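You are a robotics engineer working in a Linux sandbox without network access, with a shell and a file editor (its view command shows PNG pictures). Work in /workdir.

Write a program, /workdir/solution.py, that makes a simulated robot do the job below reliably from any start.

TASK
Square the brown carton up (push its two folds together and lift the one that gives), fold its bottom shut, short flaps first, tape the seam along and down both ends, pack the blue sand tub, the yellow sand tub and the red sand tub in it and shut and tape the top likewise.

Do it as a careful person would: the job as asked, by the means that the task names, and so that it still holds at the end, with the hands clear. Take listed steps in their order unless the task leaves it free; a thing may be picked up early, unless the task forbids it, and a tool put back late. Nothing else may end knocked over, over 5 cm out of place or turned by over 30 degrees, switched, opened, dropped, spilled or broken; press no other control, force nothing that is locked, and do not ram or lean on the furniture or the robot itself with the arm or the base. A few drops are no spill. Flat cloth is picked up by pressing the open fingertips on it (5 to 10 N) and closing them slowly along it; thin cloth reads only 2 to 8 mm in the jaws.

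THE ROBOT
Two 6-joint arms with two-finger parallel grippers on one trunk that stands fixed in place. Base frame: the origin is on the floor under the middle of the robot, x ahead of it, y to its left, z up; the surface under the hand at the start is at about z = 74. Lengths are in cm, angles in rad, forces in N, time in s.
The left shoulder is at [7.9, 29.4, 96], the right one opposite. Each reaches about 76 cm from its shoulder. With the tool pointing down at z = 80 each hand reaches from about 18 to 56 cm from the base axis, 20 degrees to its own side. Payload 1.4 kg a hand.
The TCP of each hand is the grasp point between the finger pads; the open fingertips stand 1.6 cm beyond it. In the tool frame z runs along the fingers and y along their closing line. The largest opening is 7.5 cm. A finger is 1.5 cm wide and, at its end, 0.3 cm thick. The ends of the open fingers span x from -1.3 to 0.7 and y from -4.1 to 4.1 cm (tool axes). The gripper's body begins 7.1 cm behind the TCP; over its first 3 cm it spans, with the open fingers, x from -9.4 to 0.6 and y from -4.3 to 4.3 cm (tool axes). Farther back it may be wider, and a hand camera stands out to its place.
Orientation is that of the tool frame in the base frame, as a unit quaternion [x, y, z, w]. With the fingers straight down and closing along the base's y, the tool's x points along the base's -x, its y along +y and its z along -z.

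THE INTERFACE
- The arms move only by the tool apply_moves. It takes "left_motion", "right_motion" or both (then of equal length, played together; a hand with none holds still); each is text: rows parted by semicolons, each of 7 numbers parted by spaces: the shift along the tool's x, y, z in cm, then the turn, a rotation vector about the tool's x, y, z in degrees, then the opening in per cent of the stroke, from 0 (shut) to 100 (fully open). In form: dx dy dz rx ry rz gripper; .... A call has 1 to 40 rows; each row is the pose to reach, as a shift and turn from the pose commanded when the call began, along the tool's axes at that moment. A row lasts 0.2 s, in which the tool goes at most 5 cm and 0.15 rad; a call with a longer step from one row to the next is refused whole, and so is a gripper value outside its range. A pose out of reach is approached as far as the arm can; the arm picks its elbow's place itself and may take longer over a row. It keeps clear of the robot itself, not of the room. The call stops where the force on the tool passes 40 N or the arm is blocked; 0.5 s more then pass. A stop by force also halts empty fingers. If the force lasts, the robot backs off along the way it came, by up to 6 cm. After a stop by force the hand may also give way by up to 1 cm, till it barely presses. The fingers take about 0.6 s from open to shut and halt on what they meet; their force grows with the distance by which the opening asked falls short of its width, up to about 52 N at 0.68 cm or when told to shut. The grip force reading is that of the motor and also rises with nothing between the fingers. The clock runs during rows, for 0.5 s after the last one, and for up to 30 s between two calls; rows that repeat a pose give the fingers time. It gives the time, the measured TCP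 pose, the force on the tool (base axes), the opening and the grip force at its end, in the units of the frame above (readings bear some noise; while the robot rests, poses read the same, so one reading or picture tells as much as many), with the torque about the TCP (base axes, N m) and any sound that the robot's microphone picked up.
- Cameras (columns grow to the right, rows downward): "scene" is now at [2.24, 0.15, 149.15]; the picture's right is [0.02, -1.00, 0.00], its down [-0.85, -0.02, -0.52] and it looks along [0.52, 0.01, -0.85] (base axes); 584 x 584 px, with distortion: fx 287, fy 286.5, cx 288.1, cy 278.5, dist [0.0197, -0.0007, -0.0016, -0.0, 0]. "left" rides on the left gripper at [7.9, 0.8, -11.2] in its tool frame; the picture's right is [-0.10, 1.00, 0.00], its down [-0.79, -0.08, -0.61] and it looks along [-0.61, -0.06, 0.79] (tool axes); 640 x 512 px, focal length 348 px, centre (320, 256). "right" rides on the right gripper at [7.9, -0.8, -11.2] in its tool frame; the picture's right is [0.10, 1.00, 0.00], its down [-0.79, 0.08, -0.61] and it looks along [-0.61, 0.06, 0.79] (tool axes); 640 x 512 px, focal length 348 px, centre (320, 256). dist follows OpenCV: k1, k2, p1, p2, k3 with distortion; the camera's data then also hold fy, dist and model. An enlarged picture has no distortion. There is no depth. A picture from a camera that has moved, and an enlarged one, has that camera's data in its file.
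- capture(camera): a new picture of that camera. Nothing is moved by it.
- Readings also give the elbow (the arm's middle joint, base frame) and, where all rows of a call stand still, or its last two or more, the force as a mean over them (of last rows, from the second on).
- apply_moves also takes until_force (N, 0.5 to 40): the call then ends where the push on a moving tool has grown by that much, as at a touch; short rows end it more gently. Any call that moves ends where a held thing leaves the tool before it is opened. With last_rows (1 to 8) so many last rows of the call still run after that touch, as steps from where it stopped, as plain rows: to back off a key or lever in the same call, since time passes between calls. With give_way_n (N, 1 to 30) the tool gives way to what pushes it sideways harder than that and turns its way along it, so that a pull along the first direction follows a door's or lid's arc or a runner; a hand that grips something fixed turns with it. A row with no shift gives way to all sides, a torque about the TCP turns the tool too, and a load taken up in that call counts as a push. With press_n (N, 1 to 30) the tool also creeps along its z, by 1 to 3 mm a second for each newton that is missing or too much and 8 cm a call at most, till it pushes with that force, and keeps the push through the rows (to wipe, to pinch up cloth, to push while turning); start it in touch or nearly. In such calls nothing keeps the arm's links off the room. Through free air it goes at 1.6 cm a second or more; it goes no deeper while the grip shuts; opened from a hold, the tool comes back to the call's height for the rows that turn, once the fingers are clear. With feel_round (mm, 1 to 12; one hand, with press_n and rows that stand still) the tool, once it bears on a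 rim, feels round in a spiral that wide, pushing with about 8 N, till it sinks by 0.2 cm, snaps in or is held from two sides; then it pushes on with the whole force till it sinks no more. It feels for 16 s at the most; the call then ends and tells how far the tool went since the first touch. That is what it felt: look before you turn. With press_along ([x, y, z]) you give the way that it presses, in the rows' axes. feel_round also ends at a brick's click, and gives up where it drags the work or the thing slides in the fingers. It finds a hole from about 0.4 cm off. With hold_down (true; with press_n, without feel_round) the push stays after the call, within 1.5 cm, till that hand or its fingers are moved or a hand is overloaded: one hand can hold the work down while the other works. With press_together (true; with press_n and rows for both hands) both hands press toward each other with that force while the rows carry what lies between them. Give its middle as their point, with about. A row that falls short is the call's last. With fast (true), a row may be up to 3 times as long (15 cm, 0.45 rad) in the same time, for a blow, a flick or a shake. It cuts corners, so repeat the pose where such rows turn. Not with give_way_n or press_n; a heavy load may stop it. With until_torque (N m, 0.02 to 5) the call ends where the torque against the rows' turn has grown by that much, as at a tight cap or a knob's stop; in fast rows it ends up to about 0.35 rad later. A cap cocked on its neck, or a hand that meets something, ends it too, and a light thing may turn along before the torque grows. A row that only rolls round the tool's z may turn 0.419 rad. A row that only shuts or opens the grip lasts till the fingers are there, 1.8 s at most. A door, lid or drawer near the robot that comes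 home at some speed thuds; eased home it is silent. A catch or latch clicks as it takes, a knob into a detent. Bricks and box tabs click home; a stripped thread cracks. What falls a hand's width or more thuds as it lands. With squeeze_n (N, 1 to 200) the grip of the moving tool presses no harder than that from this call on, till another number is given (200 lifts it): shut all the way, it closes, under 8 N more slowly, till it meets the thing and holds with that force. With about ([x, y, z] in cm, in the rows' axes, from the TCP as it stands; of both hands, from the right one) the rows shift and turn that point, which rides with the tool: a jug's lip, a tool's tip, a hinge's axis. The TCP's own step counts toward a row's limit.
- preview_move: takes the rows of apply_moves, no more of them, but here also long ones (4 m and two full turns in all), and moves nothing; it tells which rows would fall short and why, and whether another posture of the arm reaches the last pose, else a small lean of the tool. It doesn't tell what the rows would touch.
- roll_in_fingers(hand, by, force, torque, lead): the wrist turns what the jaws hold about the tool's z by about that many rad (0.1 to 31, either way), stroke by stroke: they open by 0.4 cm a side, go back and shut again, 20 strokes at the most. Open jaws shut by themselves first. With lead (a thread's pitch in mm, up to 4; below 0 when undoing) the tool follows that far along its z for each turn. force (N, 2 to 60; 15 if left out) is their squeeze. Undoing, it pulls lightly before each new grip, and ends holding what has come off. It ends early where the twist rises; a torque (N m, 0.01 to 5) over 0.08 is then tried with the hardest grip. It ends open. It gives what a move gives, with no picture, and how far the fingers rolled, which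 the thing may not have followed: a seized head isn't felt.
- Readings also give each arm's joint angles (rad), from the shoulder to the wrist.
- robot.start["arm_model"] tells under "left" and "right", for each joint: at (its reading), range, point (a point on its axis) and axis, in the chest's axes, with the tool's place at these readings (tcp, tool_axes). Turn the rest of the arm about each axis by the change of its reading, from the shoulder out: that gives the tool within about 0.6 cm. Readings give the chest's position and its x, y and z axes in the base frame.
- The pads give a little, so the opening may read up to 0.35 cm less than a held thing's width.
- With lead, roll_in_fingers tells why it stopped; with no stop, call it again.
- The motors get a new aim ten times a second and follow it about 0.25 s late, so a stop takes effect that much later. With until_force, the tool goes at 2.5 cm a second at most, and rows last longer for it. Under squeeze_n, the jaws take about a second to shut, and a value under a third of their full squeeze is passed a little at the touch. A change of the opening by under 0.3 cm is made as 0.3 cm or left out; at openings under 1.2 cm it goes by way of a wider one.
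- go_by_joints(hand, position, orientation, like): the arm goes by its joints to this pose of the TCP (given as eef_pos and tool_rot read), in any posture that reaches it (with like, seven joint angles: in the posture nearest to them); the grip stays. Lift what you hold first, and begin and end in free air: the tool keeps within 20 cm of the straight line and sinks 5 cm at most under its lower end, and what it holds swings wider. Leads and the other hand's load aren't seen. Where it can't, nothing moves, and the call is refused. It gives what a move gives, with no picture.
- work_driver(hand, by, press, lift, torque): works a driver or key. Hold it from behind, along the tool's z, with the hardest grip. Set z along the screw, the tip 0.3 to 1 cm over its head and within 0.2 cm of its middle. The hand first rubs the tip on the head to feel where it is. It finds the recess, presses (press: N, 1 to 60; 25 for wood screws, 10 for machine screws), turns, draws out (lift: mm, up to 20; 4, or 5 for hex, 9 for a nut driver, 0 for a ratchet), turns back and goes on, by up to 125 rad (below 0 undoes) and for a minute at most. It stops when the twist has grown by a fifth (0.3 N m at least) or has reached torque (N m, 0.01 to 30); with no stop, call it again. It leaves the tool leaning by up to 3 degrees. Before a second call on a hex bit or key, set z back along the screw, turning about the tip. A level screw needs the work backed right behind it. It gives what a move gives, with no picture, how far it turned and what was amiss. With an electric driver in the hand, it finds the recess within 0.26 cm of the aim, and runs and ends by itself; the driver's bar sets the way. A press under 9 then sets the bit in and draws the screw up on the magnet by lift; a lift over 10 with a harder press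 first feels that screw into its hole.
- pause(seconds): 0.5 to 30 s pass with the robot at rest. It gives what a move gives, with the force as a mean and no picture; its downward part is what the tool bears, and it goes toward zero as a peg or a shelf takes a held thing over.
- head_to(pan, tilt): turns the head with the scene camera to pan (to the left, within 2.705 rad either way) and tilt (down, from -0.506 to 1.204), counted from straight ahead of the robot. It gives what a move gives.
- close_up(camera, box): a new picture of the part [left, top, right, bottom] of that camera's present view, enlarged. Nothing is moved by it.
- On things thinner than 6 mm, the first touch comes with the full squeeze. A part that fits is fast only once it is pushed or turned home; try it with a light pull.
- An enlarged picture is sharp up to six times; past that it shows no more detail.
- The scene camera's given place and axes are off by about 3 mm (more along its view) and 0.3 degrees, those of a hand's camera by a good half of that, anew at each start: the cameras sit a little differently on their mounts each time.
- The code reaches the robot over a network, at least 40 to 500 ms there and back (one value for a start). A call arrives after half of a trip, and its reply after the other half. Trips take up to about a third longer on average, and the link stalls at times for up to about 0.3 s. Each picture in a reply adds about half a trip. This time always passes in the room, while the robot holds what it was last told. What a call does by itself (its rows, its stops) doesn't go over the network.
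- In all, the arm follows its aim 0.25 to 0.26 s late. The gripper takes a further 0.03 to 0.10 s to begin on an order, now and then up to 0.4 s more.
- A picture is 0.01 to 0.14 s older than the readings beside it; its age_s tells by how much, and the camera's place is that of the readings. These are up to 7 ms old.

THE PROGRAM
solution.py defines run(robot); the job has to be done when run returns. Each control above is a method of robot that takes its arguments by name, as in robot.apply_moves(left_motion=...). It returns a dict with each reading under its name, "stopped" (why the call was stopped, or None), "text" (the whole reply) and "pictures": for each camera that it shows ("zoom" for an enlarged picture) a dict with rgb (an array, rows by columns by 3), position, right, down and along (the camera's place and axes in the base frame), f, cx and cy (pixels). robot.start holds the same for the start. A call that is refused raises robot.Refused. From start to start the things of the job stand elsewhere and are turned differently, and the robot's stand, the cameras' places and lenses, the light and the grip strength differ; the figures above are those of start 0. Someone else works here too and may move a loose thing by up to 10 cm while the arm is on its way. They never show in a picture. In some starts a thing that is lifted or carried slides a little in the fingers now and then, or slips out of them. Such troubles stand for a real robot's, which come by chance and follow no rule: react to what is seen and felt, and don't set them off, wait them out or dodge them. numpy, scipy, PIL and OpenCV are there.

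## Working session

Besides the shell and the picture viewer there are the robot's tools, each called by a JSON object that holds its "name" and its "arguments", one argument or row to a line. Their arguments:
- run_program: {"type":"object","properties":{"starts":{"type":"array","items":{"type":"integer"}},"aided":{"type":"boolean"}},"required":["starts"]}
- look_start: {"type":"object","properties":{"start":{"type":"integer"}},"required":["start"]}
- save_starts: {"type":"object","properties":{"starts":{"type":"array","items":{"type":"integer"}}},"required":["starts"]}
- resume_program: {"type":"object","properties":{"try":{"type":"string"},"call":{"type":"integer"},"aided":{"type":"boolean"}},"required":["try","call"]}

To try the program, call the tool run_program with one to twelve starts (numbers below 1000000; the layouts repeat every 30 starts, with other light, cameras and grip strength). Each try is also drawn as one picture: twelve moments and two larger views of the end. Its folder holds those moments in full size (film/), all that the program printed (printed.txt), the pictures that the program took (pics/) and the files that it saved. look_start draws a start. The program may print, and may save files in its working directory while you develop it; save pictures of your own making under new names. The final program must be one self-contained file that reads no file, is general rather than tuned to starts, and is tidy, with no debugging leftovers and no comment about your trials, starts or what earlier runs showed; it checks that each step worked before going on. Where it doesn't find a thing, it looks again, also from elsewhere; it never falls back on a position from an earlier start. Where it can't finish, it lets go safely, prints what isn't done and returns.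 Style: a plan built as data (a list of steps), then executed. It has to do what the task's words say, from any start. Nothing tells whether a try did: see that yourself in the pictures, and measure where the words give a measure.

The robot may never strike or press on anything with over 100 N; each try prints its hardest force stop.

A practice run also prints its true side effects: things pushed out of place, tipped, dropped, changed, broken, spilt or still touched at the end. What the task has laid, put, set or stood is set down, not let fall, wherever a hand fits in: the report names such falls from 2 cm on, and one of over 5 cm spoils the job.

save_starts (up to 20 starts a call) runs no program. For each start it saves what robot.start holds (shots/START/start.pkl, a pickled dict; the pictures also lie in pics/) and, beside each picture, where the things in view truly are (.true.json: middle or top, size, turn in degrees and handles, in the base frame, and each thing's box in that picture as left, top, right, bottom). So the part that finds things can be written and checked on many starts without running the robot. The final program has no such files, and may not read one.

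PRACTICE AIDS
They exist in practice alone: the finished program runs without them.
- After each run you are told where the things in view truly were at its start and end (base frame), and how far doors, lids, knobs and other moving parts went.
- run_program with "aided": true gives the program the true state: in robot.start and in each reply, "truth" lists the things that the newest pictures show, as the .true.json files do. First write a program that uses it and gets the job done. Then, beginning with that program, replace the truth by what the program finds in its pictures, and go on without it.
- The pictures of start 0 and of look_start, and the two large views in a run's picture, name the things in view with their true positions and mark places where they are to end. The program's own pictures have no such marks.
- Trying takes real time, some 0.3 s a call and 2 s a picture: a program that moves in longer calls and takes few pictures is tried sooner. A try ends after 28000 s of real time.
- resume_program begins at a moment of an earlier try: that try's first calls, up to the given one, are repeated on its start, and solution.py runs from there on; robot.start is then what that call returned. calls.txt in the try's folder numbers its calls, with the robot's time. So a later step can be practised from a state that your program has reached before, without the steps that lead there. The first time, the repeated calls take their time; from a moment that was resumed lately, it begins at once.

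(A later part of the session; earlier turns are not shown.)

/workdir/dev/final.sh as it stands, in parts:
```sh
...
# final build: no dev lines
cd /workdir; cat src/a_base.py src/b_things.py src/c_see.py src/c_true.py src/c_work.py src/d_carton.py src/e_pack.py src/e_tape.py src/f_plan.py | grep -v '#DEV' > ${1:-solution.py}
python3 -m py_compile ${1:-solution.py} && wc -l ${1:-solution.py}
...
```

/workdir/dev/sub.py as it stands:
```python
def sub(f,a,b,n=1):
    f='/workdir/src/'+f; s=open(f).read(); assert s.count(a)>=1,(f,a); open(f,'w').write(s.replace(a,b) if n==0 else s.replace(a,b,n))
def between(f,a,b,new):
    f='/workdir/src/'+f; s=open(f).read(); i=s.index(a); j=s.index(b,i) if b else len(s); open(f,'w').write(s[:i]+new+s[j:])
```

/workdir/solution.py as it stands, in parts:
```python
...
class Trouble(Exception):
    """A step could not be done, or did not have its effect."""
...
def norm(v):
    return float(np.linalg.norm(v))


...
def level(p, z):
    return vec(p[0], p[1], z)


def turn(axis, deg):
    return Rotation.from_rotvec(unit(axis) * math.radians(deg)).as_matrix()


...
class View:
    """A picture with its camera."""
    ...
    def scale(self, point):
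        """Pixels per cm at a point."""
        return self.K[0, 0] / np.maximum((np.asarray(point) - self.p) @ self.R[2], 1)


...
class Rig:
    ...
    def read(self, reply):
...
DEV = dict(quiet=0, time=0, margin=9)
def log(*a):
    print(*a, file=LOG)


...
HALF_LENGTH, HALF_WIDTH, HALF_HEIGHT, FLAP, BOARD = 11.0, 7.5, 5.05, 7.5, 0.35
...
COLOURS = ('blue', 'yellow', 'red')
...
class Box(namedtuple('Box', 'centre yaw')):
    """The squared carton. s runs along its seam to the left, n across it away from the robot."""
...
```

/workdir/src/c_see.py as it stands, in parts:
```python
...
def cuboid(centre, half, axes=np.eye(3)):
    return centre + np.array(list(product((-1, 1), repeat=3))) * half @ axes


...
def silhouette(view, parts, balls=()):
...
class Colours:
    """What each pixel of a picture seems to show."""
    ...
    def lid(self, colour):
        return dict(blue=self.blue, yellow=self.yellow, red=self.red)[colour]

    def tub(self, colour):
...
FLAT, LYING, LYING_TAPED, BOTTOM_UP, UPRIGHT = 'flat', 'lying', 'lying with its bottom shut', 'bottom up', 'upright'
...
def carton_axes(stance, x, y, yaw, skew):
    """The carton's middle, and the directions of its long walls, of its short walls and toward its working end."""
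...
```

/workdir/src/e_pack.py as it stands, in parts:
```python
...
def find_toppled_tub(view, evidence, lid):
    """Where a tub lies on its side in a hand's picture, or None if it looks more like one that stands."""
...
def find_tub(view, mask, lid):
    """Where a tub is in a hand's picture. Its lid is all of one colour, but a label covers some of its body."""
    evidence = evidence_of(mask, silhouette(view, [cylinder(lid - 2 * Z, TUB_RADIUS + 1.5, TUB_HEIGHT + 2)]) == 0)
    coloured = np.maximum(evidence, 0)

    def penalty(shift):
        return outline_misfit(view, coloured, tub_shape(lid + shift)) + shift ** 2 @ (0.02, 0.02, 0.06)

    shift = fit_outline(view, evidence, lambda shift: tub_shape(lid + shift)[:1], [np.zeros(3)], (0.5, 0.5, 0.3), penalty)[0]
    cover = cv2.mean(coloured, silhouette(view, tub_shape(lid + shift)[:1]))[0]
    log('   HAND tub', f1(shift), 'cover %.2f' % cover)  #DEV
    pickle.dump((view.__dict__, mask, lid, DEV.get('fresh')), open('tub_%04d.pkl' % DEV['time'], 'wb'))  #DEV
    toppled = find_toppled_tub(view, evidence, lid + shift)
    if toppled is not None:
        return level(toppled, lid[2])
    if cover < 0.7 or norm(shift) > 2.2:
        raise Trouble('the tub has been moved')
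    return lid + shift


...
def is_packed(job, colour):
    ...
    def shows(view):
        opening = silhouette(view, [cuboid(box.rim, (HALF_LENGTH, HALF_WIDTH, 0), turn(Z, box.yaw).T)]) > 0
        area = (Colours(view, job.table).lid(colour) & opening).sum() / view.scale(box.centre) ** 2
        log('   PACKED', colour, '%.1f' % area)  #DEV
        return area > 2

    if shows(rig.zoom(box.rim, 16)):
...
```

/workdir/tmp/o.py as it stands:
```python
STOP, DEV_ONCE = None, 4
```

```bash
cd /workdir && cat > tmp/e.py <<'E'
from sub import *
sub('c_see.py',"""        return dict(blue=self.blue, yellow=self.yellow, red=self.red)[colour]
""","""        \"\"\"Cardboard in deep shade is as red as a lid, but much darker.\"\"\"
        return dict(blue=self.blue, yellow=self.yellow, red=self.red & (self.light > -1.1))[colour]
""")
sub('e_pack.py',"""    toppled = find_toppled_tub(view, evidence, lid + shift)
    if toppled is not None:
        return level(toppled, lid[2])
    if cover < 0.7 or norm(shift) > 2.2:
        raise Trouble('the tub has been moved')
    return lid + shift
""","""    toppled = find_toppled_tub(view, evidence, lid + shift)
    place = lid + shift if toppled is None else level(toppled, lid[2])
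    if norm(place - lid) > 2.2 or toppled is None and cover < 0.7:
        raise Trouble('the tub has been moved')
    return place
""")
sub('e_pack.py',"""        area = (Colours(view, job.table).lid(colour) & opening).sum() / view.scale(box.centre) ** 2
        log('   PACKED', colour, '%.1f' % area)  #DEV
        return area > 2
""","""        scale = view.scale(box.centre)
        patch = ndimage.binary_opening(Colours(view, job.table).lid(colour) & opening, iterations=math.ceil(0.3 * scale))
        log('   PACKED', colour, '%.1f' % (patch.sum() / scale ** 2))  #DEV
        return patch.sum() > 3.5 * scale ** 2
""")
E
PYTHONPATH=dev ./py tmp/e.py && dev/mk.sh tmp/o.py | tail -3
cat > tmp/u.py <<'E'
import json,sys,glob,numpy as np,cv2,re
from PIL import Image
g={'__name__':'lib'}; exec(compile(open('/workdir/solution.py').read(),'s','exec'),g); globals().update(g)
def load(f):
    d=json.load(open(f[:-4]+'.json')); d['rgb']=np.array(Image.open(f).convert('RGB')); return View(d)
import pickle
def state(d,k):
    return pickle.loads(pickle.load(open(d+'/state_%d.pkl'%k,'rb'))[1])
for d in ('runs/100_start55','runs/100_start57','runs/100_start66','runs/099_start40'):
    st=state(d,19); tab=st['job']['table']; c=st['job']['carton']
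    box=Box(carton_axes(UPRIGHT,*c[:4])[0],c[2])
    for f in sorted(glob.glob(d+'/pics/*right.png')):
        v=load(f)
        if v.p[2]<104 or norm((v.p-box.centre)[:2])>22 or f.endswith('000_right.png'): continue
        col=Colours(v,tab); s=v.scale(box.centre)
        op=silhouette(v,[cuboid(box.rim,(HALF_LENGTH,HALF_WIDTH,0),turn(Z,box.yaw).T)])>0
        print(f,*['%s %.1f (raw %.1f)'%(n,ndimage.binary_opening(col.lid(n)&op,iterations=math.ceil(0.3*s)).sum()/s**2,(col.lid(n)&op).sum()/s**2) for n in COLOURS])
E
./py tmp/u.py
```

```text
The carton is packed and taped.
DRY OK arms gap 1.7 time 898 cpu 13.2
runs/100_start55/pics/441_right.png blue 0.0 (raw 0.0) yellow 0.0 (raw 0.0) red 0.0 (raw 0.0)
runs/100_start57/pics/478_right.png blue 16.9 (raw 17.7) yellow 9.4 (raw 10.9) red 0.0 (raw 0.0)
runs/100_start66/pics/498_right.png blue 15.0 (raw 16.1) yellow 9.9 (raw 11.2) red 0.0 (raw 0.0)
runs/099_start40/pics/475_right.png blue 0.0 (raw 0.0) yellow 0.0 (raw 0.0) red 0.0 (raw 0.0)
runs/099_start40/pics/490_right.png blue 0.0 (raw 0.0) yellow 0.0 (raw 0.0) red 0.0 (raw 0.0)
```

{"name": "run_program", "arguments": {
  "starts": [57,66,60,61,63,64,67,69,70,71,72,73],
  "aided": true
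}}

```text
start 57: the program ran to its end; ended at 1283 s after 598 calls; force stops 0; side effects: none; picture: runs/101_start57/film.png
truly, at the start (base frame, cm): brown carton middle [51.5, -7.3, 74.2], turned -89.0 degrees; blue sand tub middle [50.7, 25.7, 76.5], turned -129.0 degrees; brown carton inside top [47.0, -7.4, 81.8], turned -89.0 degrees; yellow sand tub middle [50.0, 15.9, 76.5], turned -92.0 degrees; red sand tub middle [58.5, 21.0, 76.5], turned -123.0 degrees; brown carton left bottom flap middle [42.9, -4.0, 74.8], turned to 0.0 degrees (shut 90.0, open 0.0); order tray middle [52.8, 19.9, 74.6], turned -111.0 degrees; brown carton front bottom flap middle [42.6, -7.5, 74.2], turned to 0.0 degrees (shut 90.0, open 0.0); brown carton back bottom flap middle [42.9, -22.5, 75.1], turned to 0.0 degrees (shut 90.0, open 0.0); brown carton left wall middle [51.4, -3.8, 74.8], turned to 2.0 degrees (shut 90.0, open 0.0); folded yellow t-shirt middle [51.8, 45.8, 77.1], turned -89.0 degrees; folded yellow t-shirt middle [52.9, 45.1, 75.0], turned -91.0 degrees; brown carton back wall middle [51.8, -22.3, 75.1], turned to 178.0 degrees (shut 90.0, open 0.0); brown carton left top flap middle [59.9, -3.6, 74.8], turned to 0.0 degrees (shut 90.0, open 0.0); brown carton front top flap middle [60.3, -7.1, 74.2], turned to 0.0 degrees (shut 90.0, open 0.0)
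truly, at the end (base frame, cm): brown carton middle [54.2, -11.1, 79.2], turned -50.0 degrees; red sand tub middle [52.4, -21.4, 76.8], turned 156.0 degrees; folded yellow t-shirt middle [51.8, 45.8, 77.1], turned -89.0 degrees; folded yellow t-shirt middle [52.9, 45.1, 75.0], turned -91.0 degrees; brown carton back wall middle [42.6, -21.2, 79.2], turned to 91.0 degrees (shut 90.0, open 0.0); brown carton back top flap middle [45.5, -18.7, 84.3], turned to 90.1 degrees (shut 90.0, open 0.0); tea towel middle [52.7, -63.8, 75.9], its own corners [[41.3, -64.6, 74.1], [50.6, -68.7, 74.1], [65.8, -66.2, 74.1], [51.9, -66.2, 79.8]], 20% lying open; order tray middle [52.8, 19.9, 74.6], turned -111.0 degrees; brown carton right top flap middle [53.1, -21.8, 83.9], turned to 89.9 degrees (shut 90.0, open 0.0)
truly, parts that move: brown carton left bottom flap turns from 90 (shut) to 0 (open) degrees: 0 at the start, 0 to 144.8 on the way, 89.7 at the end; brown carton front bottom flap turns from 90 (shut) to 0 (open) degrees: 0 at the start, -34.8 to 90 on the way, 89.8 at the end; brown carton back bottom flap turns from 90 (shut) to 0 (open) degrees: 0 at the start, -19.9 to 90.3 on the way, 90 at the end; brown carton left wall turns from 90 (shut) to 0 (open) degrees: 2 at the start, 2 to 135 on the way, 89 at the end; brown carton back wall turns from 90 (shut) to 0 (open) degrees: 178 at the start, 45 to 178 on the way, 91 at the end; brown carton left top flap turns from 90 (shut) to 0 (open) degrees: 0 at the start, 0 to 118.3 on the way, 89.9 at the end; brown carton front top flap turns from 90 (shut) to 0 (open) degrees: 0 at the start, -21.4 to 90.3 on the way, 90.2 at the end; brown carton back top flap turns from 90 (shut) to 0 (open) degrees: 0 at the start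, -33.8 to 90.2 on the way, 90.1 at the end
The carton is packed and taped.

start 66: the program ran to its end; ended at 1238 s after 613 calls; force stops 0; side effects: none; picture: runs/101_start66/film.png
truly, at the start (base frame, cm): brown carton middle [46.3, -19.6, 74.2], turned -61.0 degrees; blue sand tub middle [49.0, 15.4, 76.5], turned -114.0 degrees; brown carton inside top [42.4, -21.8, 81.8], turned -61.0 degrees; yellow sand tub middle [50.9, 5.8, 76.5], turned -77.0 degrees; red sand tub middle [57.8, 12.9, 76.5], turned -107.0 degrees; brown carton left bottom flap middle [37.2, -20.6, 74.8], turned to 0.0 degrees (shut 90.0, open 0.0); brown carton left wall middle [44.6, -16.5, 74.8], turned to 2.0 degrees (shut 90.0, open 0.0); brown carton front bottom flap middle [38.5, -23.9, 74.2], turned to 0.0 degrees (shut 90.0, open 0.0); brown carton left top flap middle [52.1, -12.5, 74.8], turned to 0.0 degrees (shut 90.0, open 0.0); brown carton front top flap middle [54.1, -15.4, 74.2], turned to 0.0 degrees (shut 90.0, open 0.0); brown carton back bottom flap middle [45.7, -37.0, 75.1], turned to 0.0 degrees (shut 90.0, open 0.0); brown carton back wall middle [53.5, -32.8, 75.1], turned to 178.0 degrees (shut 90.0, open 0.0); brown carton back top flap middle [61.3, -28.5, 75.1], turned to 0.0 degrees (shut 90.0, open 0.0); folded yellow t-shirt middle [51.8, 35.8, 77.1], turned -89.0 degrees; folded yellow t-shirt middle [52.9, 35.1, 75.0], turned -91.0 degrees; order tray middle [52.5, 10.4, 74.6], turned -95.0 degrees
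truly, at the end (base frame, cm): brown carton middle [53.2, -16.2, 79.2], turned -50.0 degrees; red sand tub middle [51.0, -26.9, 76.8], turned -132.0 degrees; brown carton back wall middle [41.6, -26.3, 79.2], turned to 91.3 degrees (shut 90.0, open 0.0); folded yellow t-shirt middle [51.8, 35.8, 77.1], turned -89.0 degrees; brown carton back top flap middle [44.5, -23.9, 84.3], turned to 90.2 degrees (shut 90.0, open 0.0); folded yellow t-shirt middle [52.9, 35.1, 75.0], turned -91.0 degrees; brown carton right top flap middle [52.0, -27.0, 83.9], turned to 89.9 degrees (shut 90.0, open 0.0); brown carton back bottom flap middle [44.5, -23.9, 74.2], turned to 90.0 degrees (shut 90.0, open 0.0); brown carton left top flap middle [42.7, -15.6, 83.9], turned to 89.9 degrees (shut 90.0, open 0.0); brown carton right wall middle [54.5, -29.9, 79.2], turned to 88.7 degrees (shut 90.0, open 0.0)
truly, parts that move: brown carton left bottom flap turns from 90 (shut) to 0 (open) degrees: 0 at the start, 0 to 146 on the way, 89.7 at the end; brown carton left wall turns from 90 (shut) to 0 (open) degrees: 2 at the start, 2 to 135 on the way, 88.7 at the end; brown carton front bottom flap turns from 90 (shut) to 0 (open) degrees: 0 at the start, -35.2 to 90.3 on the way, 89.9 at the end; brown carton left top flap turns from 90 (shut) to 0 (open) degrees: 0 at the start, 0 to 127.5 on the way, 89.9 at the end; brown carton front top flap turns from 90 (shut) to 0 (open) degrees: 0 at the start, -21.8 to 90.3 on the way, 90.2 at the end; brown carton back bottom flap turns from 90 (shut) to 0 (open) degrees: 0 at the start, -19.9 to 90.3 on the way, 90 at the end; brown carton back wall turns from 90 (shut) to 0 (open) degrees: 178 at the start, 45 to 178 on the way, 91.3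 at the end; brown carton back top flap turns from 90 (shut) to 0 (open) degrees: 0 at the start, -34.2 to 90.3 on the way, 90.2 at the end
The carton is packed and taped.

start 60: the program ran to its end; ended at 1317 s after 634 calls; force stops 0; side effects: none; picture: runs/101_start60/film.png
truly, at the start (base frame, cm): blue sand tub middle [46.5, 21.0, 76.5], turned -107.0 degrees; brown carton inside top [36.9, -13.3, 81.8], turned -98.0 degrees; yellow sand tub middle [49.6, 11.7, 76.5], turned -69.0 degrees; red sand tub middle [55.6, 19.5, 76.5], turned -100.0 degrees; brown carton left bottom flap middle [33.4, -9.3, 74.8], turned to 0.0 degrees (shut 90.0, open 0.0); brown carton front bottom flap middle [32.5, -12.7, 74.2], turned to 0.0 degrees (shut 90.0, open 0.0); brown carton left wall middle [41.8, -10.5, 74.8], turned to 2.0 degrees (shut 90.0, open 0.0); brown carton back bottom flap middle [30.5, -27.6, 75.1], turned to 0.0 degrees (shut 90.0, open 0.0); brown carton back wall middle [39.3, -28.8, 75.1], turned to 178.0 degrees (shut 90.0, open 0.0); brown carton left top flap middle [50.2, -11.6, 74.8], turned to 0.0 degrees (shut 90.0, open 0.0); brown carton front top flap middle [50.1, -15.1, 74.2], turned to 0.0 degrees (shut 90.0, open 0.0); folded yellow t-shirt middle [46.8, 40.8, 77.1], turned -89.0 degrees; brown carton back top flap middle [48.1, -30.0, 75.1], turned to 0.0 degrees (shut 90.0, open 0.0); folded yellow t-shirt middle [47.9, 40.1, 75.0], turned -91.0 degrees; order tray middle [50.7, 16.4, 74.6], turned -88.0 degrees
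truly, at the end (base frame, cm): brown carton middle [52.3, -15.7, 79.2], turned -49.0 degrees; red sand tub middle [50.2, -26.2, 76.8], turned 151.0 degrees; folded yellow t-shirt middle [46.8, 40.8, 77.1], turned -89.0 degrees; folded yellow t-shirt middle [47.9, 40.1, 75.0], turned -91.0 degrees; brown carton back wall middle [40.9, -26.0, 79.2], turned to 91.1 degrees (shut 90.0, open 0.0); brown carton back top flap middle [43.7, -23.5, 84.3], turned to 90.2 degrees (shut 90.0, open 0.0); tea towel middle [47.8, -68.9, 75.9], its own corners [[36.3, -69.6, 74.1], [45.6, -73.7, 74.1], [61.0, -71.3, 74.1], [47.2, -71.4, 80.1]], 20% lying open; brown carton right top flap middle [51.4, -26.5, 83.9], turned to 89.9 degrees (shut 90.0, open 0.0); red tape gun middle [53.6, -52.7, 76.9], turned -7.0 degrees; brown carton back bottom flap middle [43.7, -23.5, 74.2], turned to 90.0 degrees (shut 90.0, open 0.0); brown carton left top flap middle [41.8, -15.2, 83.9], turned to 89.9 degrees (shut 90.0, open 0.0); brown carton right wall middle [53.9, -29.3, 79.2], turned to 88.9 degrees (shut 90.0, open 0.0)
truly, parts that move: brown carton left bottom flap turns from 90 (shut) to 0 (open) degrees: 0 at the start, 0 to 146.5 on the way, 89.7 at the end; brown carton front bottom flap turns from 90 (shut) to 0 (open) degrees: 0 at the start, -34.9 to 90.3 on the way, 89.9 at the end; brown carton left wall turns from 90 (shut) to 0 (open) degrees: 2 at the start, 2 to 135 on the way, 88.9 at the end; brown carton back bottom flap turns from 90 (shut) to 0 (open) degrees: 0 at the start, -18.5 to 90.3 on the way, 90 at the end; brown carton back wall turns from 90 (shut) to 0 (open) degrees: 178 at the start, 45 to 178 on the way, 91.1 at the end; brown carton left top flap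 turns from 90 (shut) to 0 (open) degrees: 0 at the start, 0 to 122.9 on the way, 89.9 at the end; brown carton front top flap turns from 90 (shut) to 0 (open) degrees: 0 at the start, -21.1 to 90.3 on the way, 90.2 at the end; brown carton back top flap turns from 90 (shut) to 0 (open) degrees: 0 at the start, -33.8 to 90.3 on the way, 90.2 at the end
Trouble with "pack the blue tub": a move was stopped: stopped in row 4 (left hand): the held thing left the tool; the commanded pose is now the measured one.
The carton is packed and taped.

start 61: the program ran to its end; ended at 1290 s after 612 calls; force stops 0; side effects: none; picture: runs/101_start61/film.png
truly, at the start (base frame, cm): brown carton middle [46.4, -19.4, 74.2], turned -78.0 degrees; blue sand tub middle [48.6, 13.9, 76.5], turned -108.0 degrees; brown carton inside top [42.1, -20.3, 81.8], turned -78.0 degrees; yellow sand tub middle [51.6, 4.6, 76.5], turned -70.0 degrees; red sand tub middle [57.7, 12.4, 76.5], turned -101.0 degrees; brown carton left bottom flap middle [37.4, -17.7, 74.8], turned to 0.0 degrees (shut 90.0, open 0.0); folded yellow t-shirt middle [51.8, 35.8, 77.1], turned -89.0 degrees; brown carton front bottom flap middle [37.8, -21.3, 74.2], turned to 0.0 degrees (shut 90.0, open 0.0); brown carton left wall middle [45.7, -15.9, 74.8], turned to 2.0 degrees (shut 90.0, open 0.0); folded yellow t-shirt middle [52.9, 35.1, 75.0], turned -91.0 degrees; brown carton left top flap middle [54.0, -14.1, 74.8], turned to 0.0 degrees (shut 90.0, open 0.0); brown carton back bottom flap middle [41.0, -35.9, 75.1], turned to 0.0 degrees (shut 90.0, open 0.0); brown carton front top flap middle [55.1, -17.5, 74.2], turned to 0.0 degrees (shut 90.0, open 0.0); brown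 carton back wall middle [49.7, -34.0, 75.1], turned to 178.0 degrees (shut 90.0, open 0.0); order tray middle [52.7, 9.3, 74.6], turned -89.0 degrees; brown carton back top flap middle [58.3, -32.1, 75.1], turned to 0.0 degrees (shut 90.0, open 0.0)
truly, at the end (base frame, cm): red sand tub middle [51.7, -27.1, 76.8], turned 172.0 degrees; brown carton back wall middle [42.2, -26.6, 79.2], turned to 91.2 degrees (shut 90.0, open 0.0); folded yellow t-shirt middle [51.8, 35.8, 77.1], turned -89.0 degrees; brown carton back top flap middle [45.0, -24.1, 84.3], turned to 90.2 degrees (shut 90.0, open 0.0); folded yellow t-shirt middle [52.9, 35.1, 75.0], turned -91.0 degrees; brown carton right top flap middle [52.6, -27.1, 83.9], turned to 89.9 degrees (shut 90.0, open 0.0); brown carton back bottom flap middle [45.0, -24.1, 74.2], turned to 90.0 degrees (shut 90.0, open 0.0); brown carton left top flap middle [43.1, -15.9, 83.9], turned to 89.9 degrees (shut 90.0, open 0.0); brown carton right wall middle [55.2, -29.9, 79.2], turned to 88.8 degrees (shut 90.0, open 0.0)
truly, parts that move: brown carton left bottom flap turns from 90 (shut) to 0 (open) degrees: 0 at the start, 0 to 146.3 on the way, 89.7 at the end; brown carton front bottom flap turns from 90 (shut) to 0 (open) degrees: 0 at the start, -35.3 to 90.3 on the way, 89.9 at the end; brown carton left wall turns from 90 (shut) to 0 (open) degrees: 2 at the start, 2 to 135 on the way, 88.8 at the end; brown carton left top flap turns from 90 (shut) to 0 (open) degrees: 0 at the start, 0 to 129.1 on the way, 89.9 at the end; brown carton back bottom flap turns from 90 (shut) to 0 (open) degrees: 0 at the start, -19.6 to 90.3 on the way, 90 at the end; brown carton front top flap turns from 90 (shut) to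 0 (open) degrees: 0 at the start, -22.4 to 90.3 on the way, 90.2 at the end; brown carton back wall turns from 90 (shut) to 0 (open) degrees: 178 at the start, 45 to 178 on the way, 91.2 at the end; brown carton back top flap turns from 90 (shut) to 0 (open) degrees: 0 at the start, -34 to 90.3 on the way, 90.2 at the end
The carton is packed and taped.

start 63: the program ran to its end; ended at 1476 s after 610 calls; force stops 0; side effects: none; picture: runs/101_start63/film.png
truly, at the start (base frame, cm): brown carton middle [48.0, -17.2, 74.2], turned -98.0 degrees; blue sand tub middle [47.4, 14.1, 76.5], turned -96.0 degrees; brown carton inside top [43.6, -16.5, 81.8], turned -98.0 degrees; yellow sand tub middle [52.2, 5.6, 76.5], turned -58.0 degrees; red sand tub middle [56.6, 14.4, 76.5], turned -89.0 degrees; brown carton front bottom flap middle [39.2, -15.9, 74.2], turned to 0.0 degrees (shut 90.0, open 0.0); brown carton back bottom flap middle [37.0, -30.7, 75.1], turned to 0.0 degrees (shut 90.0, open 0.0); brown carton left bottom flap middle [40.1, -12.4, 74.8], turned to 0.0 degrees (shut 90.0, open 0.0); brown carton back wall middle [45.8, -32.0, 75.1], turned to 178.0 degrees (shut 90.0, open 0.0); brown carton left wall middle [48.5, -13.7, 74.8], turned to 2.0 degrees (shut 90.0, open 0.0); order tray middle [52.3, 10.4, 74.6], turned -77.0 degrees; brown carton front top flap middle [56.8, -18.5, 74.2], turned to 0.0 degrees (shut 90.0, open 0.0); brown carton left top flap middle [56.9, -14.9, 74.8], turned to 0.0 degrees (shut 90.0, open 0.0); brown carton back top flap middle [54.6, -33.3, 75.1], turned to 0.0 degrees (shut 90.0, open 0.0); folded yellow t-shirt middle [51.8, 35.8, 77.1], turned -89.0 degrees; folded yellow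 t-shirt middle [52.9, 35.1, 75.0], turned -91.0 degrees
truly, at the end (base frame, cm): red sand tub middle [51.4, -27.4, 76.8], turned -179.0 degrees; brown carton back wall middle [41.8, -27.0, 79.2], turned to 91.1 degrees (shut 90.0, open 0.0); folded yellow t-shirt middle [51.8, 35.8, 77.1], turned -89.0 degrees; brown carton back top flap middle [44.7, -24.6, 84.3], turned to 90.2 degrees (shut 90.0, open 0.0); folded yellow t-shirt middle [52.9, 35.1, 75.0], turned -91.0 degrees; brown carton right top flap middle [52.3, -27.7, 83.9], turned to 89.9 degrees (shut 90.0, open 0.0); brown carton back bottom flap middle [44.7, -24.6, 74.2], turned to 90.0 degrees (shut 90.0, open 0.0); brown carton left top flap middle [42.9, -16.3, 83.9], turned to 89.9 degrees (shut 90.0, open 0.0); brown carton right wall middle [54.7, -30.6, 79.2], turned to 88.9 degrees (shut 90.0, open 0.0)
truly, parts that move: brown carton front bottom flap turns from 90 (shut) to 0 (open) degrees: 0 at the start, -34.8 to 90.3 on the way, 89.9 at the end; brown carton back bottom flap turns from 90 (shut) to 0 (open) degrees: 0 at the start, -20.2 to 90.3 on the way, 90 at the end; brown carton left bottom flap turns from 90 (shut) to 0 (open) degrees: 0 at the start, 0 to 145.8 on the way, 89.7 at the end; brown carton back wall turns from 90 (shut) to 0 (open) degrees: 178 at the start, 45 to 178 on the way, 91.1 at the end; brown carton left wall turns from 90 (shut) to 0 (open) degrees: 2 at the start, 2 to 135 on the way, 88.9 at the end; brown carton front top flap turns from 90 (shut) to 0 (open) degrees: 0 at the start, -23.1 to 90.3 on the way, 90.2 at the end; brown carton left top flap turns from 90 (shut) to 0 (open) degrees: 0 at the start, 0 to 127.6 on the way, 89.9 at the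 end; brown carton back top flap turns from 90 (shut) to 0 (open) degrees: 0 at the start, -34.2 to 90.3 on the way, 90.2 at the end
The carton is packed and taped.

start 64: the program ran to its end; ended at 1352 s after 626 calls; force stops 0; side effects: none; picture: runs/101_start64/film.png
truly, at the start (base frame, cm): brown carton middle [47.2, -16.1, 74.2], turned -82.0 degrees; blue sand tub middle [51.9, 14.1, 76.5], turned -112.0 degrees; brown carton inside top [42.8, -16.7, 81.8], turned -82.0 degrees; yellow sand tub middle [54.1, 4.5, 76.5], turned -75.0 degrees; red sand tub middle [60.8, 11.9, 76.5], turned -105.0 degrees; brown carton front bottom flap middle [38.4, -17.3, 74.2], turned to 0.0 degrees (shut 90.0, open 0.0); brown carton left bottom flap middle [38.3, -13.8, 74.8], turned to 0.0 degrees (shut 90.0, open 0.0); brown carton back bottom flap middle [40.4, -32.2, 75.1], turned to 0.0 degrees (shut 90.0, open 0.0); brown carton left wall middle [46.7, -12.6, 74.8], turned to 2.0 degrees (shut 90.0, open 0.0); brown carton back wall middle [49.2, -30.9, 75.1], turned to 178.0 degrees (shut 90.0, open 0.0); brown carton left top flap middle [55.2, -11.5, 74.8], turned to 0.0 degrees (shut 90.0, open 0.0); brown carton front top flap middle [56.0, -14.9, 74.2], turned to 0.0 degrees (shut 90.0, open 0.0); brown carton back top flap middle [58.0, -29.7, 75.1], turned to 0.0 degrees (shut 90.0, open 0.0); folded yellow t-shirt middle [51.8, 35.8, 77.1], turned -89.0 degrees; folded yellow t-shirt middle [52.9, 35.1, 75.0], turned -91.0 degrees; order tray middle [55.6, 9.1, 74.6], turned -93.0 degrees
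truly, at the end (base frame, cm): brown carton middle [52.9, -17.0, 79.2], turned -51.0 degrees; red sand tub middle [50.5, -27.4, 76.8], turned -160.0 degrees; brown carton back wall middle [41.2, -26.9, 79.2], turned to 91.1 degrees (shut 90.0, open 0.0); folded yellow t-shirt middle [51.8, 35.8, 77.1], turned -89.0 degrees; brown carton back top flap middle [44.2, -24.5, 84.3], turned to 90.2 degrees (shut 90.0, open 0.0); folded yellow t-shirt middle [52.9, 35.1, 75.0], turned -91.0 degrees; brown carton right top flap middle [51.7, -27.7, 83.9], turned to 89.9 degrees (shut 90.0, open 0.0); brown carton back bottom flap middle [44.2, -24.5, 74.2], turned to 90.0 degrees (shut 90.0, open 0.0); brown carton left top flap middle [42.4, -16.2, 83.9], turned to 89.9 degrees (shut 90.0, open 0.0); brown carton right wall middle [54.2, -30.6, 79.2], turned to 88.9 degrees (shut 90.0, open 0.0)
truly, parts that move: brown carton front bottom flap turns from 90 (shut) to 0 (open) degrees: 0 at the start, -34.8 to 90.3 on the way, 89.9 at the end; brown carton left bottom flap turns from 90 (shut) to 0 (open) degrees: 0 at the start, 0 to 145.9 on the way, 89.7 at the end; brown carton back bottom flap turns from 90 (shut) to 0 (open) degrees: 0 at the start, -20.7 to 90.3 on the way, 90 at the end; brown carton left wall turns from 90 (shut) to 0 (open) degrees: 2 at the start, 2 to 135 on the way, 88.9 at the end; brown carton back wall turns from 90 (shut) to 0 (open) degrees: 178 at the start, 45 to 178 on the way, 91.1 at the end; brown carton left top flap turns from 90 (shut) to 0 (open) degrees: 0 at the start, 0 to 125.7 on the way, 89.9 at the end; brown carton front top flap turns from 90 (shut) to 0 (open) degrees: 0 at the start, -23 to 90.3 on the way, 90.2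 at the end; brown carton back top flap turns from 90 (shut) to 0 (open) degrees: 0 at the start, -34.1 to 90.3 on the way, 90.2 at the end
The carton is packed and taped.

start 67: the program ran to its end; ended at 1380 s after 613 calls; force stops 0; side effects: none; picture: runs/101_start67/film.png
truly, at the start (base frame, cm): blue sand tub middle [48.8, 14.2, 76.5], turned -99.0 degrees; brown carton inside top [38.5, -17.4, 81.8], turned -100.0 degrees; yellow sand tub middle [53.1, 5.4, 76.5], turned -62.0 degrees; red sand tub middle [58.0, 14.1, 76.5], turned -92.0 degrees; brown carton left bottom flap middle [35.1, -13.2, 74.8], turned to 0.0 degrees (shut 90.0, open 0.0); brown carton front bottom flap middle [34.1, -16.6, 74.2], turned to 0.0 degrees (shut 90.0, open 0.0); brown carton left wall middle [43.5, -14.7, 74.8], turned to 2.0 degrees (shut 90.0, open 0.0); brown carton back bottom flap middle [31.4, -31.3, 75.1], turned to 0.0 degrees (shut 90.0, open 0.0); brown carton back wall middle [40.2, -32.9, 75.1], turned to 178.0 degrees (shut 90.0, open 0.0); folded yellow t-shirt middle [46.8, 35.8, 77.1], turned -89.0 degrees; brown carton left top flap middle [51.8, -16.3, 74.8], turned to 0.0 degrees (shut 90.0, open 0.0); brown carton front top flap middle [51.6, -19.8, 74.2], turned to 0.0 degrees (shut 90.0, open 0.0); folded yellow t-shirt middle [47.9, 35.1, 75.0], turned -91.0 degrees; brown carton back top flap middle [48.9, -34.5, 75.1], turned to 0.0 degrees (shut 90.0, open 0.0); order tray middle [53.5, 10.3, 74.6], turned -80.0 degrees; white dish middle [67.5, 38.0, 75.1], turned -90.0 degrees
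truly, at the end (base frame, cm): red sand tub middle [51.0, -26.9, 76.8], turned -137.0 degrees; folded yellow t-shirt middle [46.8, 35.8, 77.1], turned -89.0 degrees; folded yellow t-shirt middle [47.9, 35.1, 75.0], turned -91.0 degrees; brown carton back wall middle [41.6, -26.4, 79.2], turned to 91.1 degrees (shut 90.0, open 0.0); brown carton back top flap middle [44.5, -23.9, 84.3], turned to 90.2 degrees (shut 90.0, open 0.0); brown carton right top flap middle [52.1, -26.9, 83.9], turned to 89.9 degrees (shut 90.0, open 0.0); brown carton back bottom flap middle [44.5, -23.9, 74.2], turned to 90.0 degrees (shut 90.0, open 0.0); brown carton left top flap middle [42.6, -15.7, 83.9], turned to 89.9 degrees (shut 90.0, open 0.0); tea towel middle [47.7, -73.9, 76.1], its own corners [[36.5, -74.5, 74.1], [45.6, -78.7, 74.1], [60.5, -76.2, 74.1], [46.2, -76.6, 79.9]], 20% lying open; brown carton right wall middle [54.7, -29.8, 79.2], turned to 88.9 degrees (shut 90.0, open 0.0)
truly, parts that move: brown carton left bottom flap turns from 90 (shut) to 0 (open) degrees: 0 at the start, 0 to 146.6 on the way, 89.7 at the end; brown carton front bottom flap turns from 90 (shut) to 0 (open) degrees: 0 at the start, -35.2 to 90.3 on the way, 89.9 at the end; brown carton left wall turns from 90 (shut) to 0 (open) degrees: 2 at the start, 2 to 135 on the way, 88.9 at the end; brown carton back bottom flap turns from 90 (shut) to 0 (open) degrees: 0 at the start, -18 to 90.3 on the way, 90 at the end; brown carton back wall turns from 90 (shut) to 0 (open) degrees: 178 at the start, 45 to 178 on the way, 91.1 at the end; brown carton left top flap turns from 90 (shut) to 0 (open) degrees: 0 at the start, 0 to 125 on the way, 89.9 at the end; brown carton front top flap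 turns from 90 (shut) to 0 (open) degrees: 0 at the start, -21.1 to 90.3 on the way, 90.2 at the end; brown carton back top flap turns from 90 (shut) to 0 (open) degrees: 0 at the start, -33.8 to 90.3 on the way, 90.2 at the end
The carton is packed and taped.

start 69: the program ran to its end; ended at 1443 s after 633 calls; force stops 0; side effects: none; picture: runs/101_start69/film.png
truly, at the start (base frame, cm): blue sand tub middle [49.4, 8.3, 76.5], turned -108.0 degrees; brown carton inside top [42.0, -22.4, 81.8], turned -98.0 degrees; yellow sand tub middle [52.3, -1.1, 76.5], turned -70.0 degrees; red sand tub middle [58.4, 6.8, 76.5], turned -101.0 degrees; brown carton front bottom flap middle [37.6, -21.8, 74.2], turned to 0.0 degrees (shut 90.0, open 0.0); brown carton back bottom flap middle [35.4, -36.6, 75.1], turned to 0.0 degrees (shut 90.0, open 0.0); brown carton left bottom flap middle [38.5, -18.3, 74.8], turned to 0.0 degrees (shut 90.0, open 0.0); brown carton back wall middle [44.2, -37.9, 75.1], turned to 178.0 degrees (shut 90.0, open 0.0); brown carton left wall middle [46.9, -19.6, 74.8], turned to 2.0 degrees (shut 90.0, open 0.0); brown carton front top flap middle [55.2, -24.4, 74.2], turned to 0.0 degrees (shut 90.0, open 0.0); brown carton back top flap middle [53.0, -39.2, 75.1], turned to 0.0 degrees (shut 90.0, open 0.0); brown carton left top flap middle [55.3, -20.8, 74.8], turned to 0.0 degrees (shut 90.0, open 0.0); folded yellow t-shirt middle [51.8, 30.8, 77.1], turned -89.0 degrees; folded yellow t-shirt middle [52.9, 30.1, 75.0], turned -91.0 degrees; red tape gun middle [61.1, -53.1, 76.9], turned 3.0 degrees; order tray middle [53.5, 3.7, 74.6], turned -89.0 degrees
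truly, at the end (base frame, cm): brown carton middle [52.9, -16.4, 79.2], turned -48.0 degrees; red sand tub middle [51.2, -27.2, 76.8], turned -136.0 degrees; brown carton back wall middle [41.6, -26.8, 79.2], turned to 91.2 degrees (shut 90.0, open 0.0); brown carton back top flap middle [44.4, -24.3, 84.3], turned to 90.2 degrees (shut 90.0, open 0.0); folded yellow t-shirt middle [51.8, 30.8, 77.1], turned -89.0 degrees; folded yellow t-shirt middle [52.9, 30.1, 75.0], turned -91.0 degrees; brown carton right top flap middle [52.1, -27.1, 83.9], turned to 89.9 degrees (shut 90.0, open 0.0); brown carton back bottom flap middle [44.4, -24.3, 74.2], turned to 90.0 degrees (shut 90.0, open 0.0); brown carton left top flap middle [42.4, -16.0, 83.9], turned to 89.9 degrees (shut 90.0, open 0.0); brown carton right wall middle [54.7, -29.9, 79.2], turned to 88.8 degrees (shut 90.0, open 0.0)
truly, parts that move: brown carton front bottom flap turns from 90 (shut) to 0 (open) degrees: 0 at the start, -34.9 to 90.3 on the way, 89.9 at the end; brown carton back bottom flap turns from 90 (shut) to 0 (open) degrees: 0 at the start, -18.4 to 90.3 on the way, 90 at the end; brown carton left bottom flap turns from 90 (shut) to 0 (open) degrees: 0 at the start, 0 to 146.7 on the way, 89.7 at the end; brown carton back wall turns from 90 (shut) to 0 (open) degrees: 178 at the start, 45 to 178 on the way, 91.2 at the end; brown carton left wall turns from 90 (shut) to 0 (open) degrees: 2 at the start, 2 to 135 on the way, 88.8 at the end; brown carton front top flap turns from 90 (shut) to 0 (open) degrees: 0 at the start, -22 to 90.3 on the way, 90.2 at the end; brown carton back top flap turns from 90 (shut) to 0 (open) degrees: 0 at the start, -34.3 to 90.3 on the way, 90.2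 at the end; brown carton left top flap turns from 90 (shut) to 0 (open) degrees: 0 at the start, 0 to 128.4 on the way, 89.9 at the end
Trouble with "pack the blue tub": a move was stopped: stopped in row 4 (left hand): the held thing left the tool; the commanded pose is now the measured one.
The carton is packed and taped.

start 70: the program ran to its end; ended at 1274 s after 613 calls; force stops 0; side effects: none; picture: runs/101_start70/film.png
truly, at the start (base frame, cm): brown carton middle [41.4, -14.9, 74.2], turned -96.0 degrees; blue sand tub middle [43.2, 20.3, 76.5], turned -99.0 degrees; brown carton inside top [37.0, -14.4, 81.8], turned -96.0 degrees; yellow sand tub middle [47.5, 11.5, 76.5], turned -62.0 degrees; red sand tub middle [52.3, 20.1, 76.5], turned -93.0 degrees; order tray middle [47.9, 16.3, 74.6], turned -81.0 degrees; brown carton left bottom flap middle [33.4, -10.5, 74.8], turned to 0.0 degrees (shut 90.0, open 0.0); brown carton front bottom flap middle [32.6, -13.9, 74.2], turned to 0.0 degrees (shut 90.0, open 0.0); brown carton left wall middle [41.8, -11.4, 74.8], turned to 2.0 degrees (shut 90.0, open 0.0); folded yellow t-shirt middle [46.8, 40.8, 77.1], turned -89.0 degrees; brown carton back bottom flap middle [31.1, -28.9, 75.1], turned to 0.0 degrees (shut 90.0, open 0.0); folded yellow t-shirt middle [47.9, 40.1, 75.0], turned -91.0 degrees; brown carton left top flap middle [50.2, -12.2, 74.8], turned to 0.0 degrees (shut 90.0, open 0.0); brown carton back wall middle [39.9, -29.8, 75.1], turned to 178.0 degrees (shut 90.0, open 0.0); brown carton front top flap middle [50.3, -15.8, 74.2], turned to 0.0 degrees (shut 90.0, open 0.0); brown carton back top flap middle [48.7, -30.7, 75.1], turned to 0.0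 degrees (shut 90.0, open 0.0)
truly, at the end (base frame, cm): red sand tub middle [50.6, -28.1, 76.8], turned -175.0 degrees; folded yellow t-shirt middle [46.8, 40.8, 77.1], turned -89.0 degrees; folded yellow t-shirt middle [47.9, 40.1, 75.0], turned -91.0 degrees; brown carton back wall middle [41.0, -27.2, 79.2], turned to 91.1 degrees (shut 90.0, open 0.0); brown carton back top flap middle [44.0, -24.9, 84.3], turned to 90.2 degrees (shut 90.0, open 0.0); red tape gun middle [51.5, -50.9, 76.9], turned -11.0 degrees; tea towel middle [47.7, -68.8, 75.8], its own corners [[36.3, -69.6, 74.1], [45.6, -73.7, 74.1], [60.8, -71.2, 74.1], [46.4, -71.2, 79.7]], 20% lying open; brown carton right top flap middle [51.5, -28.2, 83.9], turned to 89.9 degrees (shut 90.0, open 0.0); brown carton back bottom flap middle [44.0, -24.9, 74.2], turned to 90.0 degrees (shut 90.0, open 0.0); brown carton left top flap middle [42.5, -16.5, 83.9], turned to 89.9 degrees (shut 90.0, open 0.0); brown carton right wall middle [53.9, -31.2, 79.2], turned to 88.9 degrees (shut 90.0, open 0.0); order tray middle [47.9, 16.3, 74.6], turned -81.0 degrees; brown carton front top flap middle [49.9, -19.9, 84.3], turned to 90.2 degrees (shut 90.0, open 0.0)
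truly, parts that move: brown carton left bottom flap turns from 90 (shut) to 0 (open) degrees: 0 at the start, 0 to 146 on the way, 89.7 at the end; brown carton front bottom flap turns from 90 (shut) to 0 (open) degrees: 0 at the start, -34.5 to 90.3 on the way, 89.9 at the end; brown carton left wall turns from 90 (shut) to 0 (open) degrees: 2 at the start, 2 to 135 on the way, 88.9 at the end; brown carton back bottom flap turns from 90 (shut) to 0 (open) degrees: 0 at the start, -19.7 to 90.3 on the way, 90 at the end; brown carton left top flap turns from 90 (shut) to 0 (open) degrees: 0 at the start, 0 to 123.6 on the way, 89.9 at the end; brown carton back wall turns from 90 (shut) to 0 (open) degrees: 178 at the start, 45 to 178 on the way, 91.1 at the end; brown carton front top flap turns from 90 (shut) to 0 (open) degrees: 0 at the start, -23.3 to 90.3 on the way, 90.2 at the end; brown carton back top flap turns from 90 (shut) to 0 (open) degrees: 0 at the start, -33.6 to 90.3 on the way, 90.2 at the end
The carton is packed and taped.

start 71: the program ran to its end; ended at 1394 s after 612 calls; force stops 0; side effects: none; picture: runs/101_start71/film.png
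truly, at the start (base frame, cm): blue sand tub middle [47.7, 8.3, 76.5], turned -96.0 degrees; brown carton inside top [42.8, -21.9, 81.8], turned -97.0 degrees; yellow sand tub middle [52.6, -0.2, 76.5], turned -58.0 degrees; red sand tub middle [56.9, 8.7, 76.5], turned -89.0 degrees; brown carton front bottom flap middle [38.4, -21.4, 74.2], turned to 0.0 degrees (shut 90.0, open 0.0); brown carton left bottom flap middle [39.2, -18.0, 74.8], turned to 0.0 degrees (shut 90.0, open 0.0); brown carton back bottom flap middle [36.7, -36.3, 75.1], turned to 0.0 degrees (shut 90.0, open 0.0); brown carton left wall middle [47.7, -18.9, 74.8], turned to 2.0 degrees (shut 90.0, open 0.0); brown carton back wall middle [45.6, -37.3, 75.1], turned to 178.0 degrees (shut 90.0, open 0.0); folded yellow t-shirt middle [51.8, 30.8, 77.1], turned -89.0 degrees; folded yellow t-shirt middle [52.9, 30.1, 75.0], turned -91.0 degrees; brown carton left top flap middle [56.1, -19.9, 74.8], turned to 0.0 degrees (shut 90.0, open 0.0); brown carton front top flap middle [56.1, -23.4, 74.2], turned to 0.0 degrees (shut 90.0, open 0.0); brown carton back top flap middle [54.4, -38.3, 75.1], turned to 0.0 degrees (shut 90.0, open 0.0); order tray middle [52.7, 4.6, 74.6], turned -77.0 degrees; white dish middle [72.5, 33.0, 75.1], turned -90.0 degrees
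truly, at the end (base frame, cm): brown carton middle [53.1, -17.8, 79.2], turned -50.0 degrees; red sand tub middle [51.3, -28.7, 76.8], turned -127.0 degrees; brown carton back wall middle [41.5, -27.9, 79.2], turned to 91.2 degrees (shut 90.0, open 0.0); brown carton back top flap middle [44.4, -25.4, 84.3], turned to 90.2 degrees (shut 90.0, open 0.0); folded yellow t-shirt middle [51.8, 30.8, 77.1], turned -89.0 degrees; folded yellow t-shirt middle [52.9, 30.1, 75.0], turned -91.0 degrees; brown carton right top flap middle [52.0, -28.5, 83.9], turned to 89.9 degrees (shut 90.0, open 0.0); brown carton left top flap middle [42.6, -17.1, 83.9], turned to 89.9 degrees (shut 90.0, open 0.0); brown carton right wall middle [54.5, -31.4, 79.2], turned to 88.8 degrees (shut 90.0, open 0.0)
truly, parts that move: brown carton front bottom flap turns from 90 (shut) to 0 (open) degrees: 0 at the start, -34.7 to 90.3 on the way, 89.9 at the end; brown carton left bottom flap turns from 90 (shut) to 0 (open) degrees: 0 at the start, 0 to 145.5 on the way, 89.7 at the end; brown carton back bottom flap turns from 90 (shut) to 0 (open) degrees: 0 at the start, -19.8 to 90.3 on the way, 90 at the end; brown carton left wall turns from 90 (shut) to 0 (open) degrees: 2 at the start, 2 to 135 on the way, 88.8 at the end; brown carton back wall turns from 90 (shut) to 0 (open) degrees: 178 at the start, 45 to 178 on the way, 91.2 at the end; brown carton left top flap turns from 90 (shut) to 0 (open) degrees: 0 at the start, 0 to 125.8 on the way, 89.9 at the end; brown carton front top flap turns from 90 (shut) to 0 (open) degrees: 0 at the start, -23.1 to 90.3 on the way, 90.2 at the end; brown carton back top flap turns from 90 (shut) to 0 (open) degrees: 0 at the start, -34 to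 90.3 on the way, 90.2 at the end
The carton is packed and taped.

start 72: the program ran to its end; ended at 1517 s after 612 calls; force stops 0; side effects: none; picture: runs/101_start72/film.png
truly, at the start (base frame, cm): blue sand tub middle [43.3, 20.0, 76.5], turned -103.0 degrees; brown carton inside top [40.1, -14.4, 81.8], turned -103.0 degrees; yellow sand tub middle [47.0, 10.9, 76.5], turned -66.0 degrees; red sand tub middle [52.4, 19.2, 76.5], turned -97.0 degrees; brown carton left bottom flap middle [36.9, -10.1, 74.8], turned to 0.0 degrees (shut 90.0, open 0.0); brown carton front bottom flap middle [35.8, -13.4, 74.2], turned to 0.0 degrees (shut 90.0, open 0.0); folded yellow t-shirt middle [46.8, 40.8, 77.1], turned -89.0 degrees; folded yellow t-shirt middle [47.9, 40.1, 75.0], turned -91.0 degrees; brown carton back bottom flap middle [32.4, -28.0, 75.1], turned to 0.0 degrees (shut 90.0, open 0.0); brown carton left wall middle [45.2, -12.0, 74.8], turned to 2.0 degrees (shut 90.0, open 0.0); brown carton back wall middle [41.0, -30.1, 75.1], turned to 178.0 degrees (shut 90.0, open 0.0); brown carton left top flap middle [53.5, -14.0, 74.8], turned to 0.0 degrees (shut 90.0, open 0.0); brown carton back top flap middle [49.7, -32.1, 75.1], turned to 0.0 degrees (shut 90.0, open 0.0); order tray middle [47.7, 15.7, 74.6], turned -85.0 degrees
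truly, at the end (base frame, cm): brown carton middle [53.6, -12.7, 79.2], turned -50.0 degrees; red sand tub middle [51.7, -23.4, 76.8], turned -178.0 degrees; folded yellow t-shirt middle [46.8, 40.8, 77.1], turned -89.0 degrees; folded yellow t-shirt middle [47.9, 40.1, 75.0], turned -91.0 degrees; brown carton back wall middle [42.1, -22.8, 79.2], turned to 91.1 degrees (shut 90.0, open 0.0); tea towel middle [48.1, -69.1, 76.0], its own corners [[36.5, -69.5, 74.1], [45.6, -73.7, 74.1], [61.3, -71.8, 74.1], [46.7, -71.7, 80.0]], 20% lying open; brown carton back top flap middle [45.0, -20.4, 84.3], turned to 90.2 degrees (shut 90.0, open 0.0); order tray middle [47.7, 15.7, 74.6], turned -85.0 degrees; brown carton right top flap middle [52.6, -23.4, 83.9], turned to 89.9 degrees (shut 90.0, open 0.0)
truly, parts that move: brown carton left bottom flap turns from 90 (shut) to 0 (open) degrees: 0 at the start, 0 to 145.4 on the way, 89.7 at the end; brown carton front bottom flap turns from 90 (shut) to 0 (open) degrees: 0 at the start, -34.9 to 90.3 on the way, 89.9 at the end; brown carton back bottom flap turns from 90 (shut) to 0 (open) degrees: 0 at the start, -18.1 to 90.3 on the way, 90 at the end; brown carton left wall turns from 90 (shut) to 0 (open) degrees: 2 at the start, 2 to 135 on the way, 88.9 at the end; brown carton back wall turns from 90 (shut) to 0 (open) degrees: 178 at the start, 45 to 178 on the way, 91.1 at the end; brown carton left top flap turns from 90 (shut) to 0 (open) degrees: 0 at the start, 0 to 124.8 on the way, 89.9 at the end; brown carton back top flap turns from 90 (shut) to 0 (open) degrees: 0 at the start, -34 to 90.3 on the way, 90.2 at the end; brown carton front top flap turns from 90 (shut) to 0 (open) degrees: 0 at the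 start, -21.2 to 90.3 on the way, 90.2 at the end
The carton is packed and taped.

start 73: the program ran to its end; ended at 1431 s after 611 calls; force stops 0; side effects: none; picture: runs/101_start73/film.png
truly, at the start (base frame, cm): brown carton middle [46.2, -16.7, 74.2], turned -86.0 degrees; blue sand tub middle [48.0, 13.7, 76.5], turned -95.0 degrees; brown carton inside top [41.8, -17.0, 81.8], turned -86.0 degrees; yellow sand tub middle [53.0, 5.2, 76.5], turned -58.0 degrees; red sand tub middle [57.2, 14.1, 76.5], turned -88.0 degrees; brown carton left bottom flap middle [37.5, -13.7, 74.8], turned to 0.0 degrees (shut 90.0, open 0.0); brown carton front bottom flap middle [37.3, -17.3, 74.2], turned to 0.0 degrees (shut 90.0, open 0.0); brown carton left wall middle [46.0, -13.2, 74.8], turned to 2.0 degrees (shut 90.0, open 0.0); brown carton back bottom flap middle [38.3, -32.2, 75.1], turned to 0.0 degrees (shut 90.0, open 0.0); brown carton left top flap middle [54.5, -12.6, 74.8], turned to 0.0 degrees (shut 90.0, open 0.0); brown carton back wall middle [47.2, -31.6, 75.1], turned to 178.0 degrees (shut 90.0, open 0.0); brown carton front top flap middle [55.1, -16.1, 74.2], turned to 0.0 degrees (shut 90.0, open 0.0); order tray middle [53.0, 10.0, 74.6], turned -76.0 degrees; brown carton back top flap middle [56.0, -31.1, 75.1], turned to 0.0 degrees (shut 90.0, open 0.0); folded yellow t-shirt middle [51.8, 35.8, 77.1], turned -89.0 degrees; folded yellow t-shirt middle [52.9, 35.1, 75.0], turned -91.0 degrees
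truly, at the end (base frame, cm): red sand tub middle [51.4, -27.3, 76.8], turned -102.0 degrees; brown carton back wall middle [41.6, -26.6, 79.2], turned to 91.1 degrees (shut 90.0, open 0.0); folded yellow t-shirt middle [51.8, 35.8, 77.1], turned -89.0 degrees; brown carton back top flap middle [44.5, -24.1, 84.3], turned to 90.2 degrees (shut 90.0, open 0.0); folded yellow t-shirt middle [52.9, 35.1, 75.0], turned -91.0 degrees; brown carton right top flap middle [52.1, -27.2, 83.9], turned to 89.9 degrees (shut 90.0, open 0.0); brown carton back bottom flap middle [44.5, -24.1, 74.2], turned to 90.0 degrees (shut 90.0, open 0.0); brown carton left top flap middle [42.7, -15.8, 83.9], turned to 89.9 degrees (shut 90.0, open 0.0); brown carton right wall middle [54.6, -30.1, 79.2], turned to 88.9 degrees (shut 90.0, open 0.0); red tape gun middle [55.6, -56.5, 76.9], turned 11.0 degrees
truly, parts that move: brown carton left bottom flap turns from 90 (shut) to 0 (open) degrees: 0 at the start, 0 to 146.1 on the way, 89.7 at the end; brown carton front bottom flap turns from 90 (shut) to 0 (open) degrees: 0 at the start, -35.4 to 90.3 on the way, 90 at the end; brown carton left wall turns from 90 (shut) to 0 (open) degrees: 2 at the start, 2 to 135 on the way, 88.9 at the end; brown carton back bottom flap turns from 90 (shut) to 0 (open) degrees: 0 at the start, -20 to 90.3 on the way, 90 at the end; brown carton left top flap turns from 90 (shut) to 0 (open) degrees: 0 at the start, 0 to 124.5 on the way, 89.9 at the end; brown carton back wall turns from 90 (shut) to 0 (open) degrees: 178 at the start, 45 to 178 on the way, 91.1 at the end; brown carton front top flap turns from 90 (shut) to 0 (open) degrees: 0 at the start, -21.7 to 90.3 on the way, 90.2 at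 the end; brown carton back top flap turns from 90 (shut) to 0 (open) degrees: 0 at the start, -34.7 to 90.3 on the way, 90.2 at the end
The carton is packed and taped.
```

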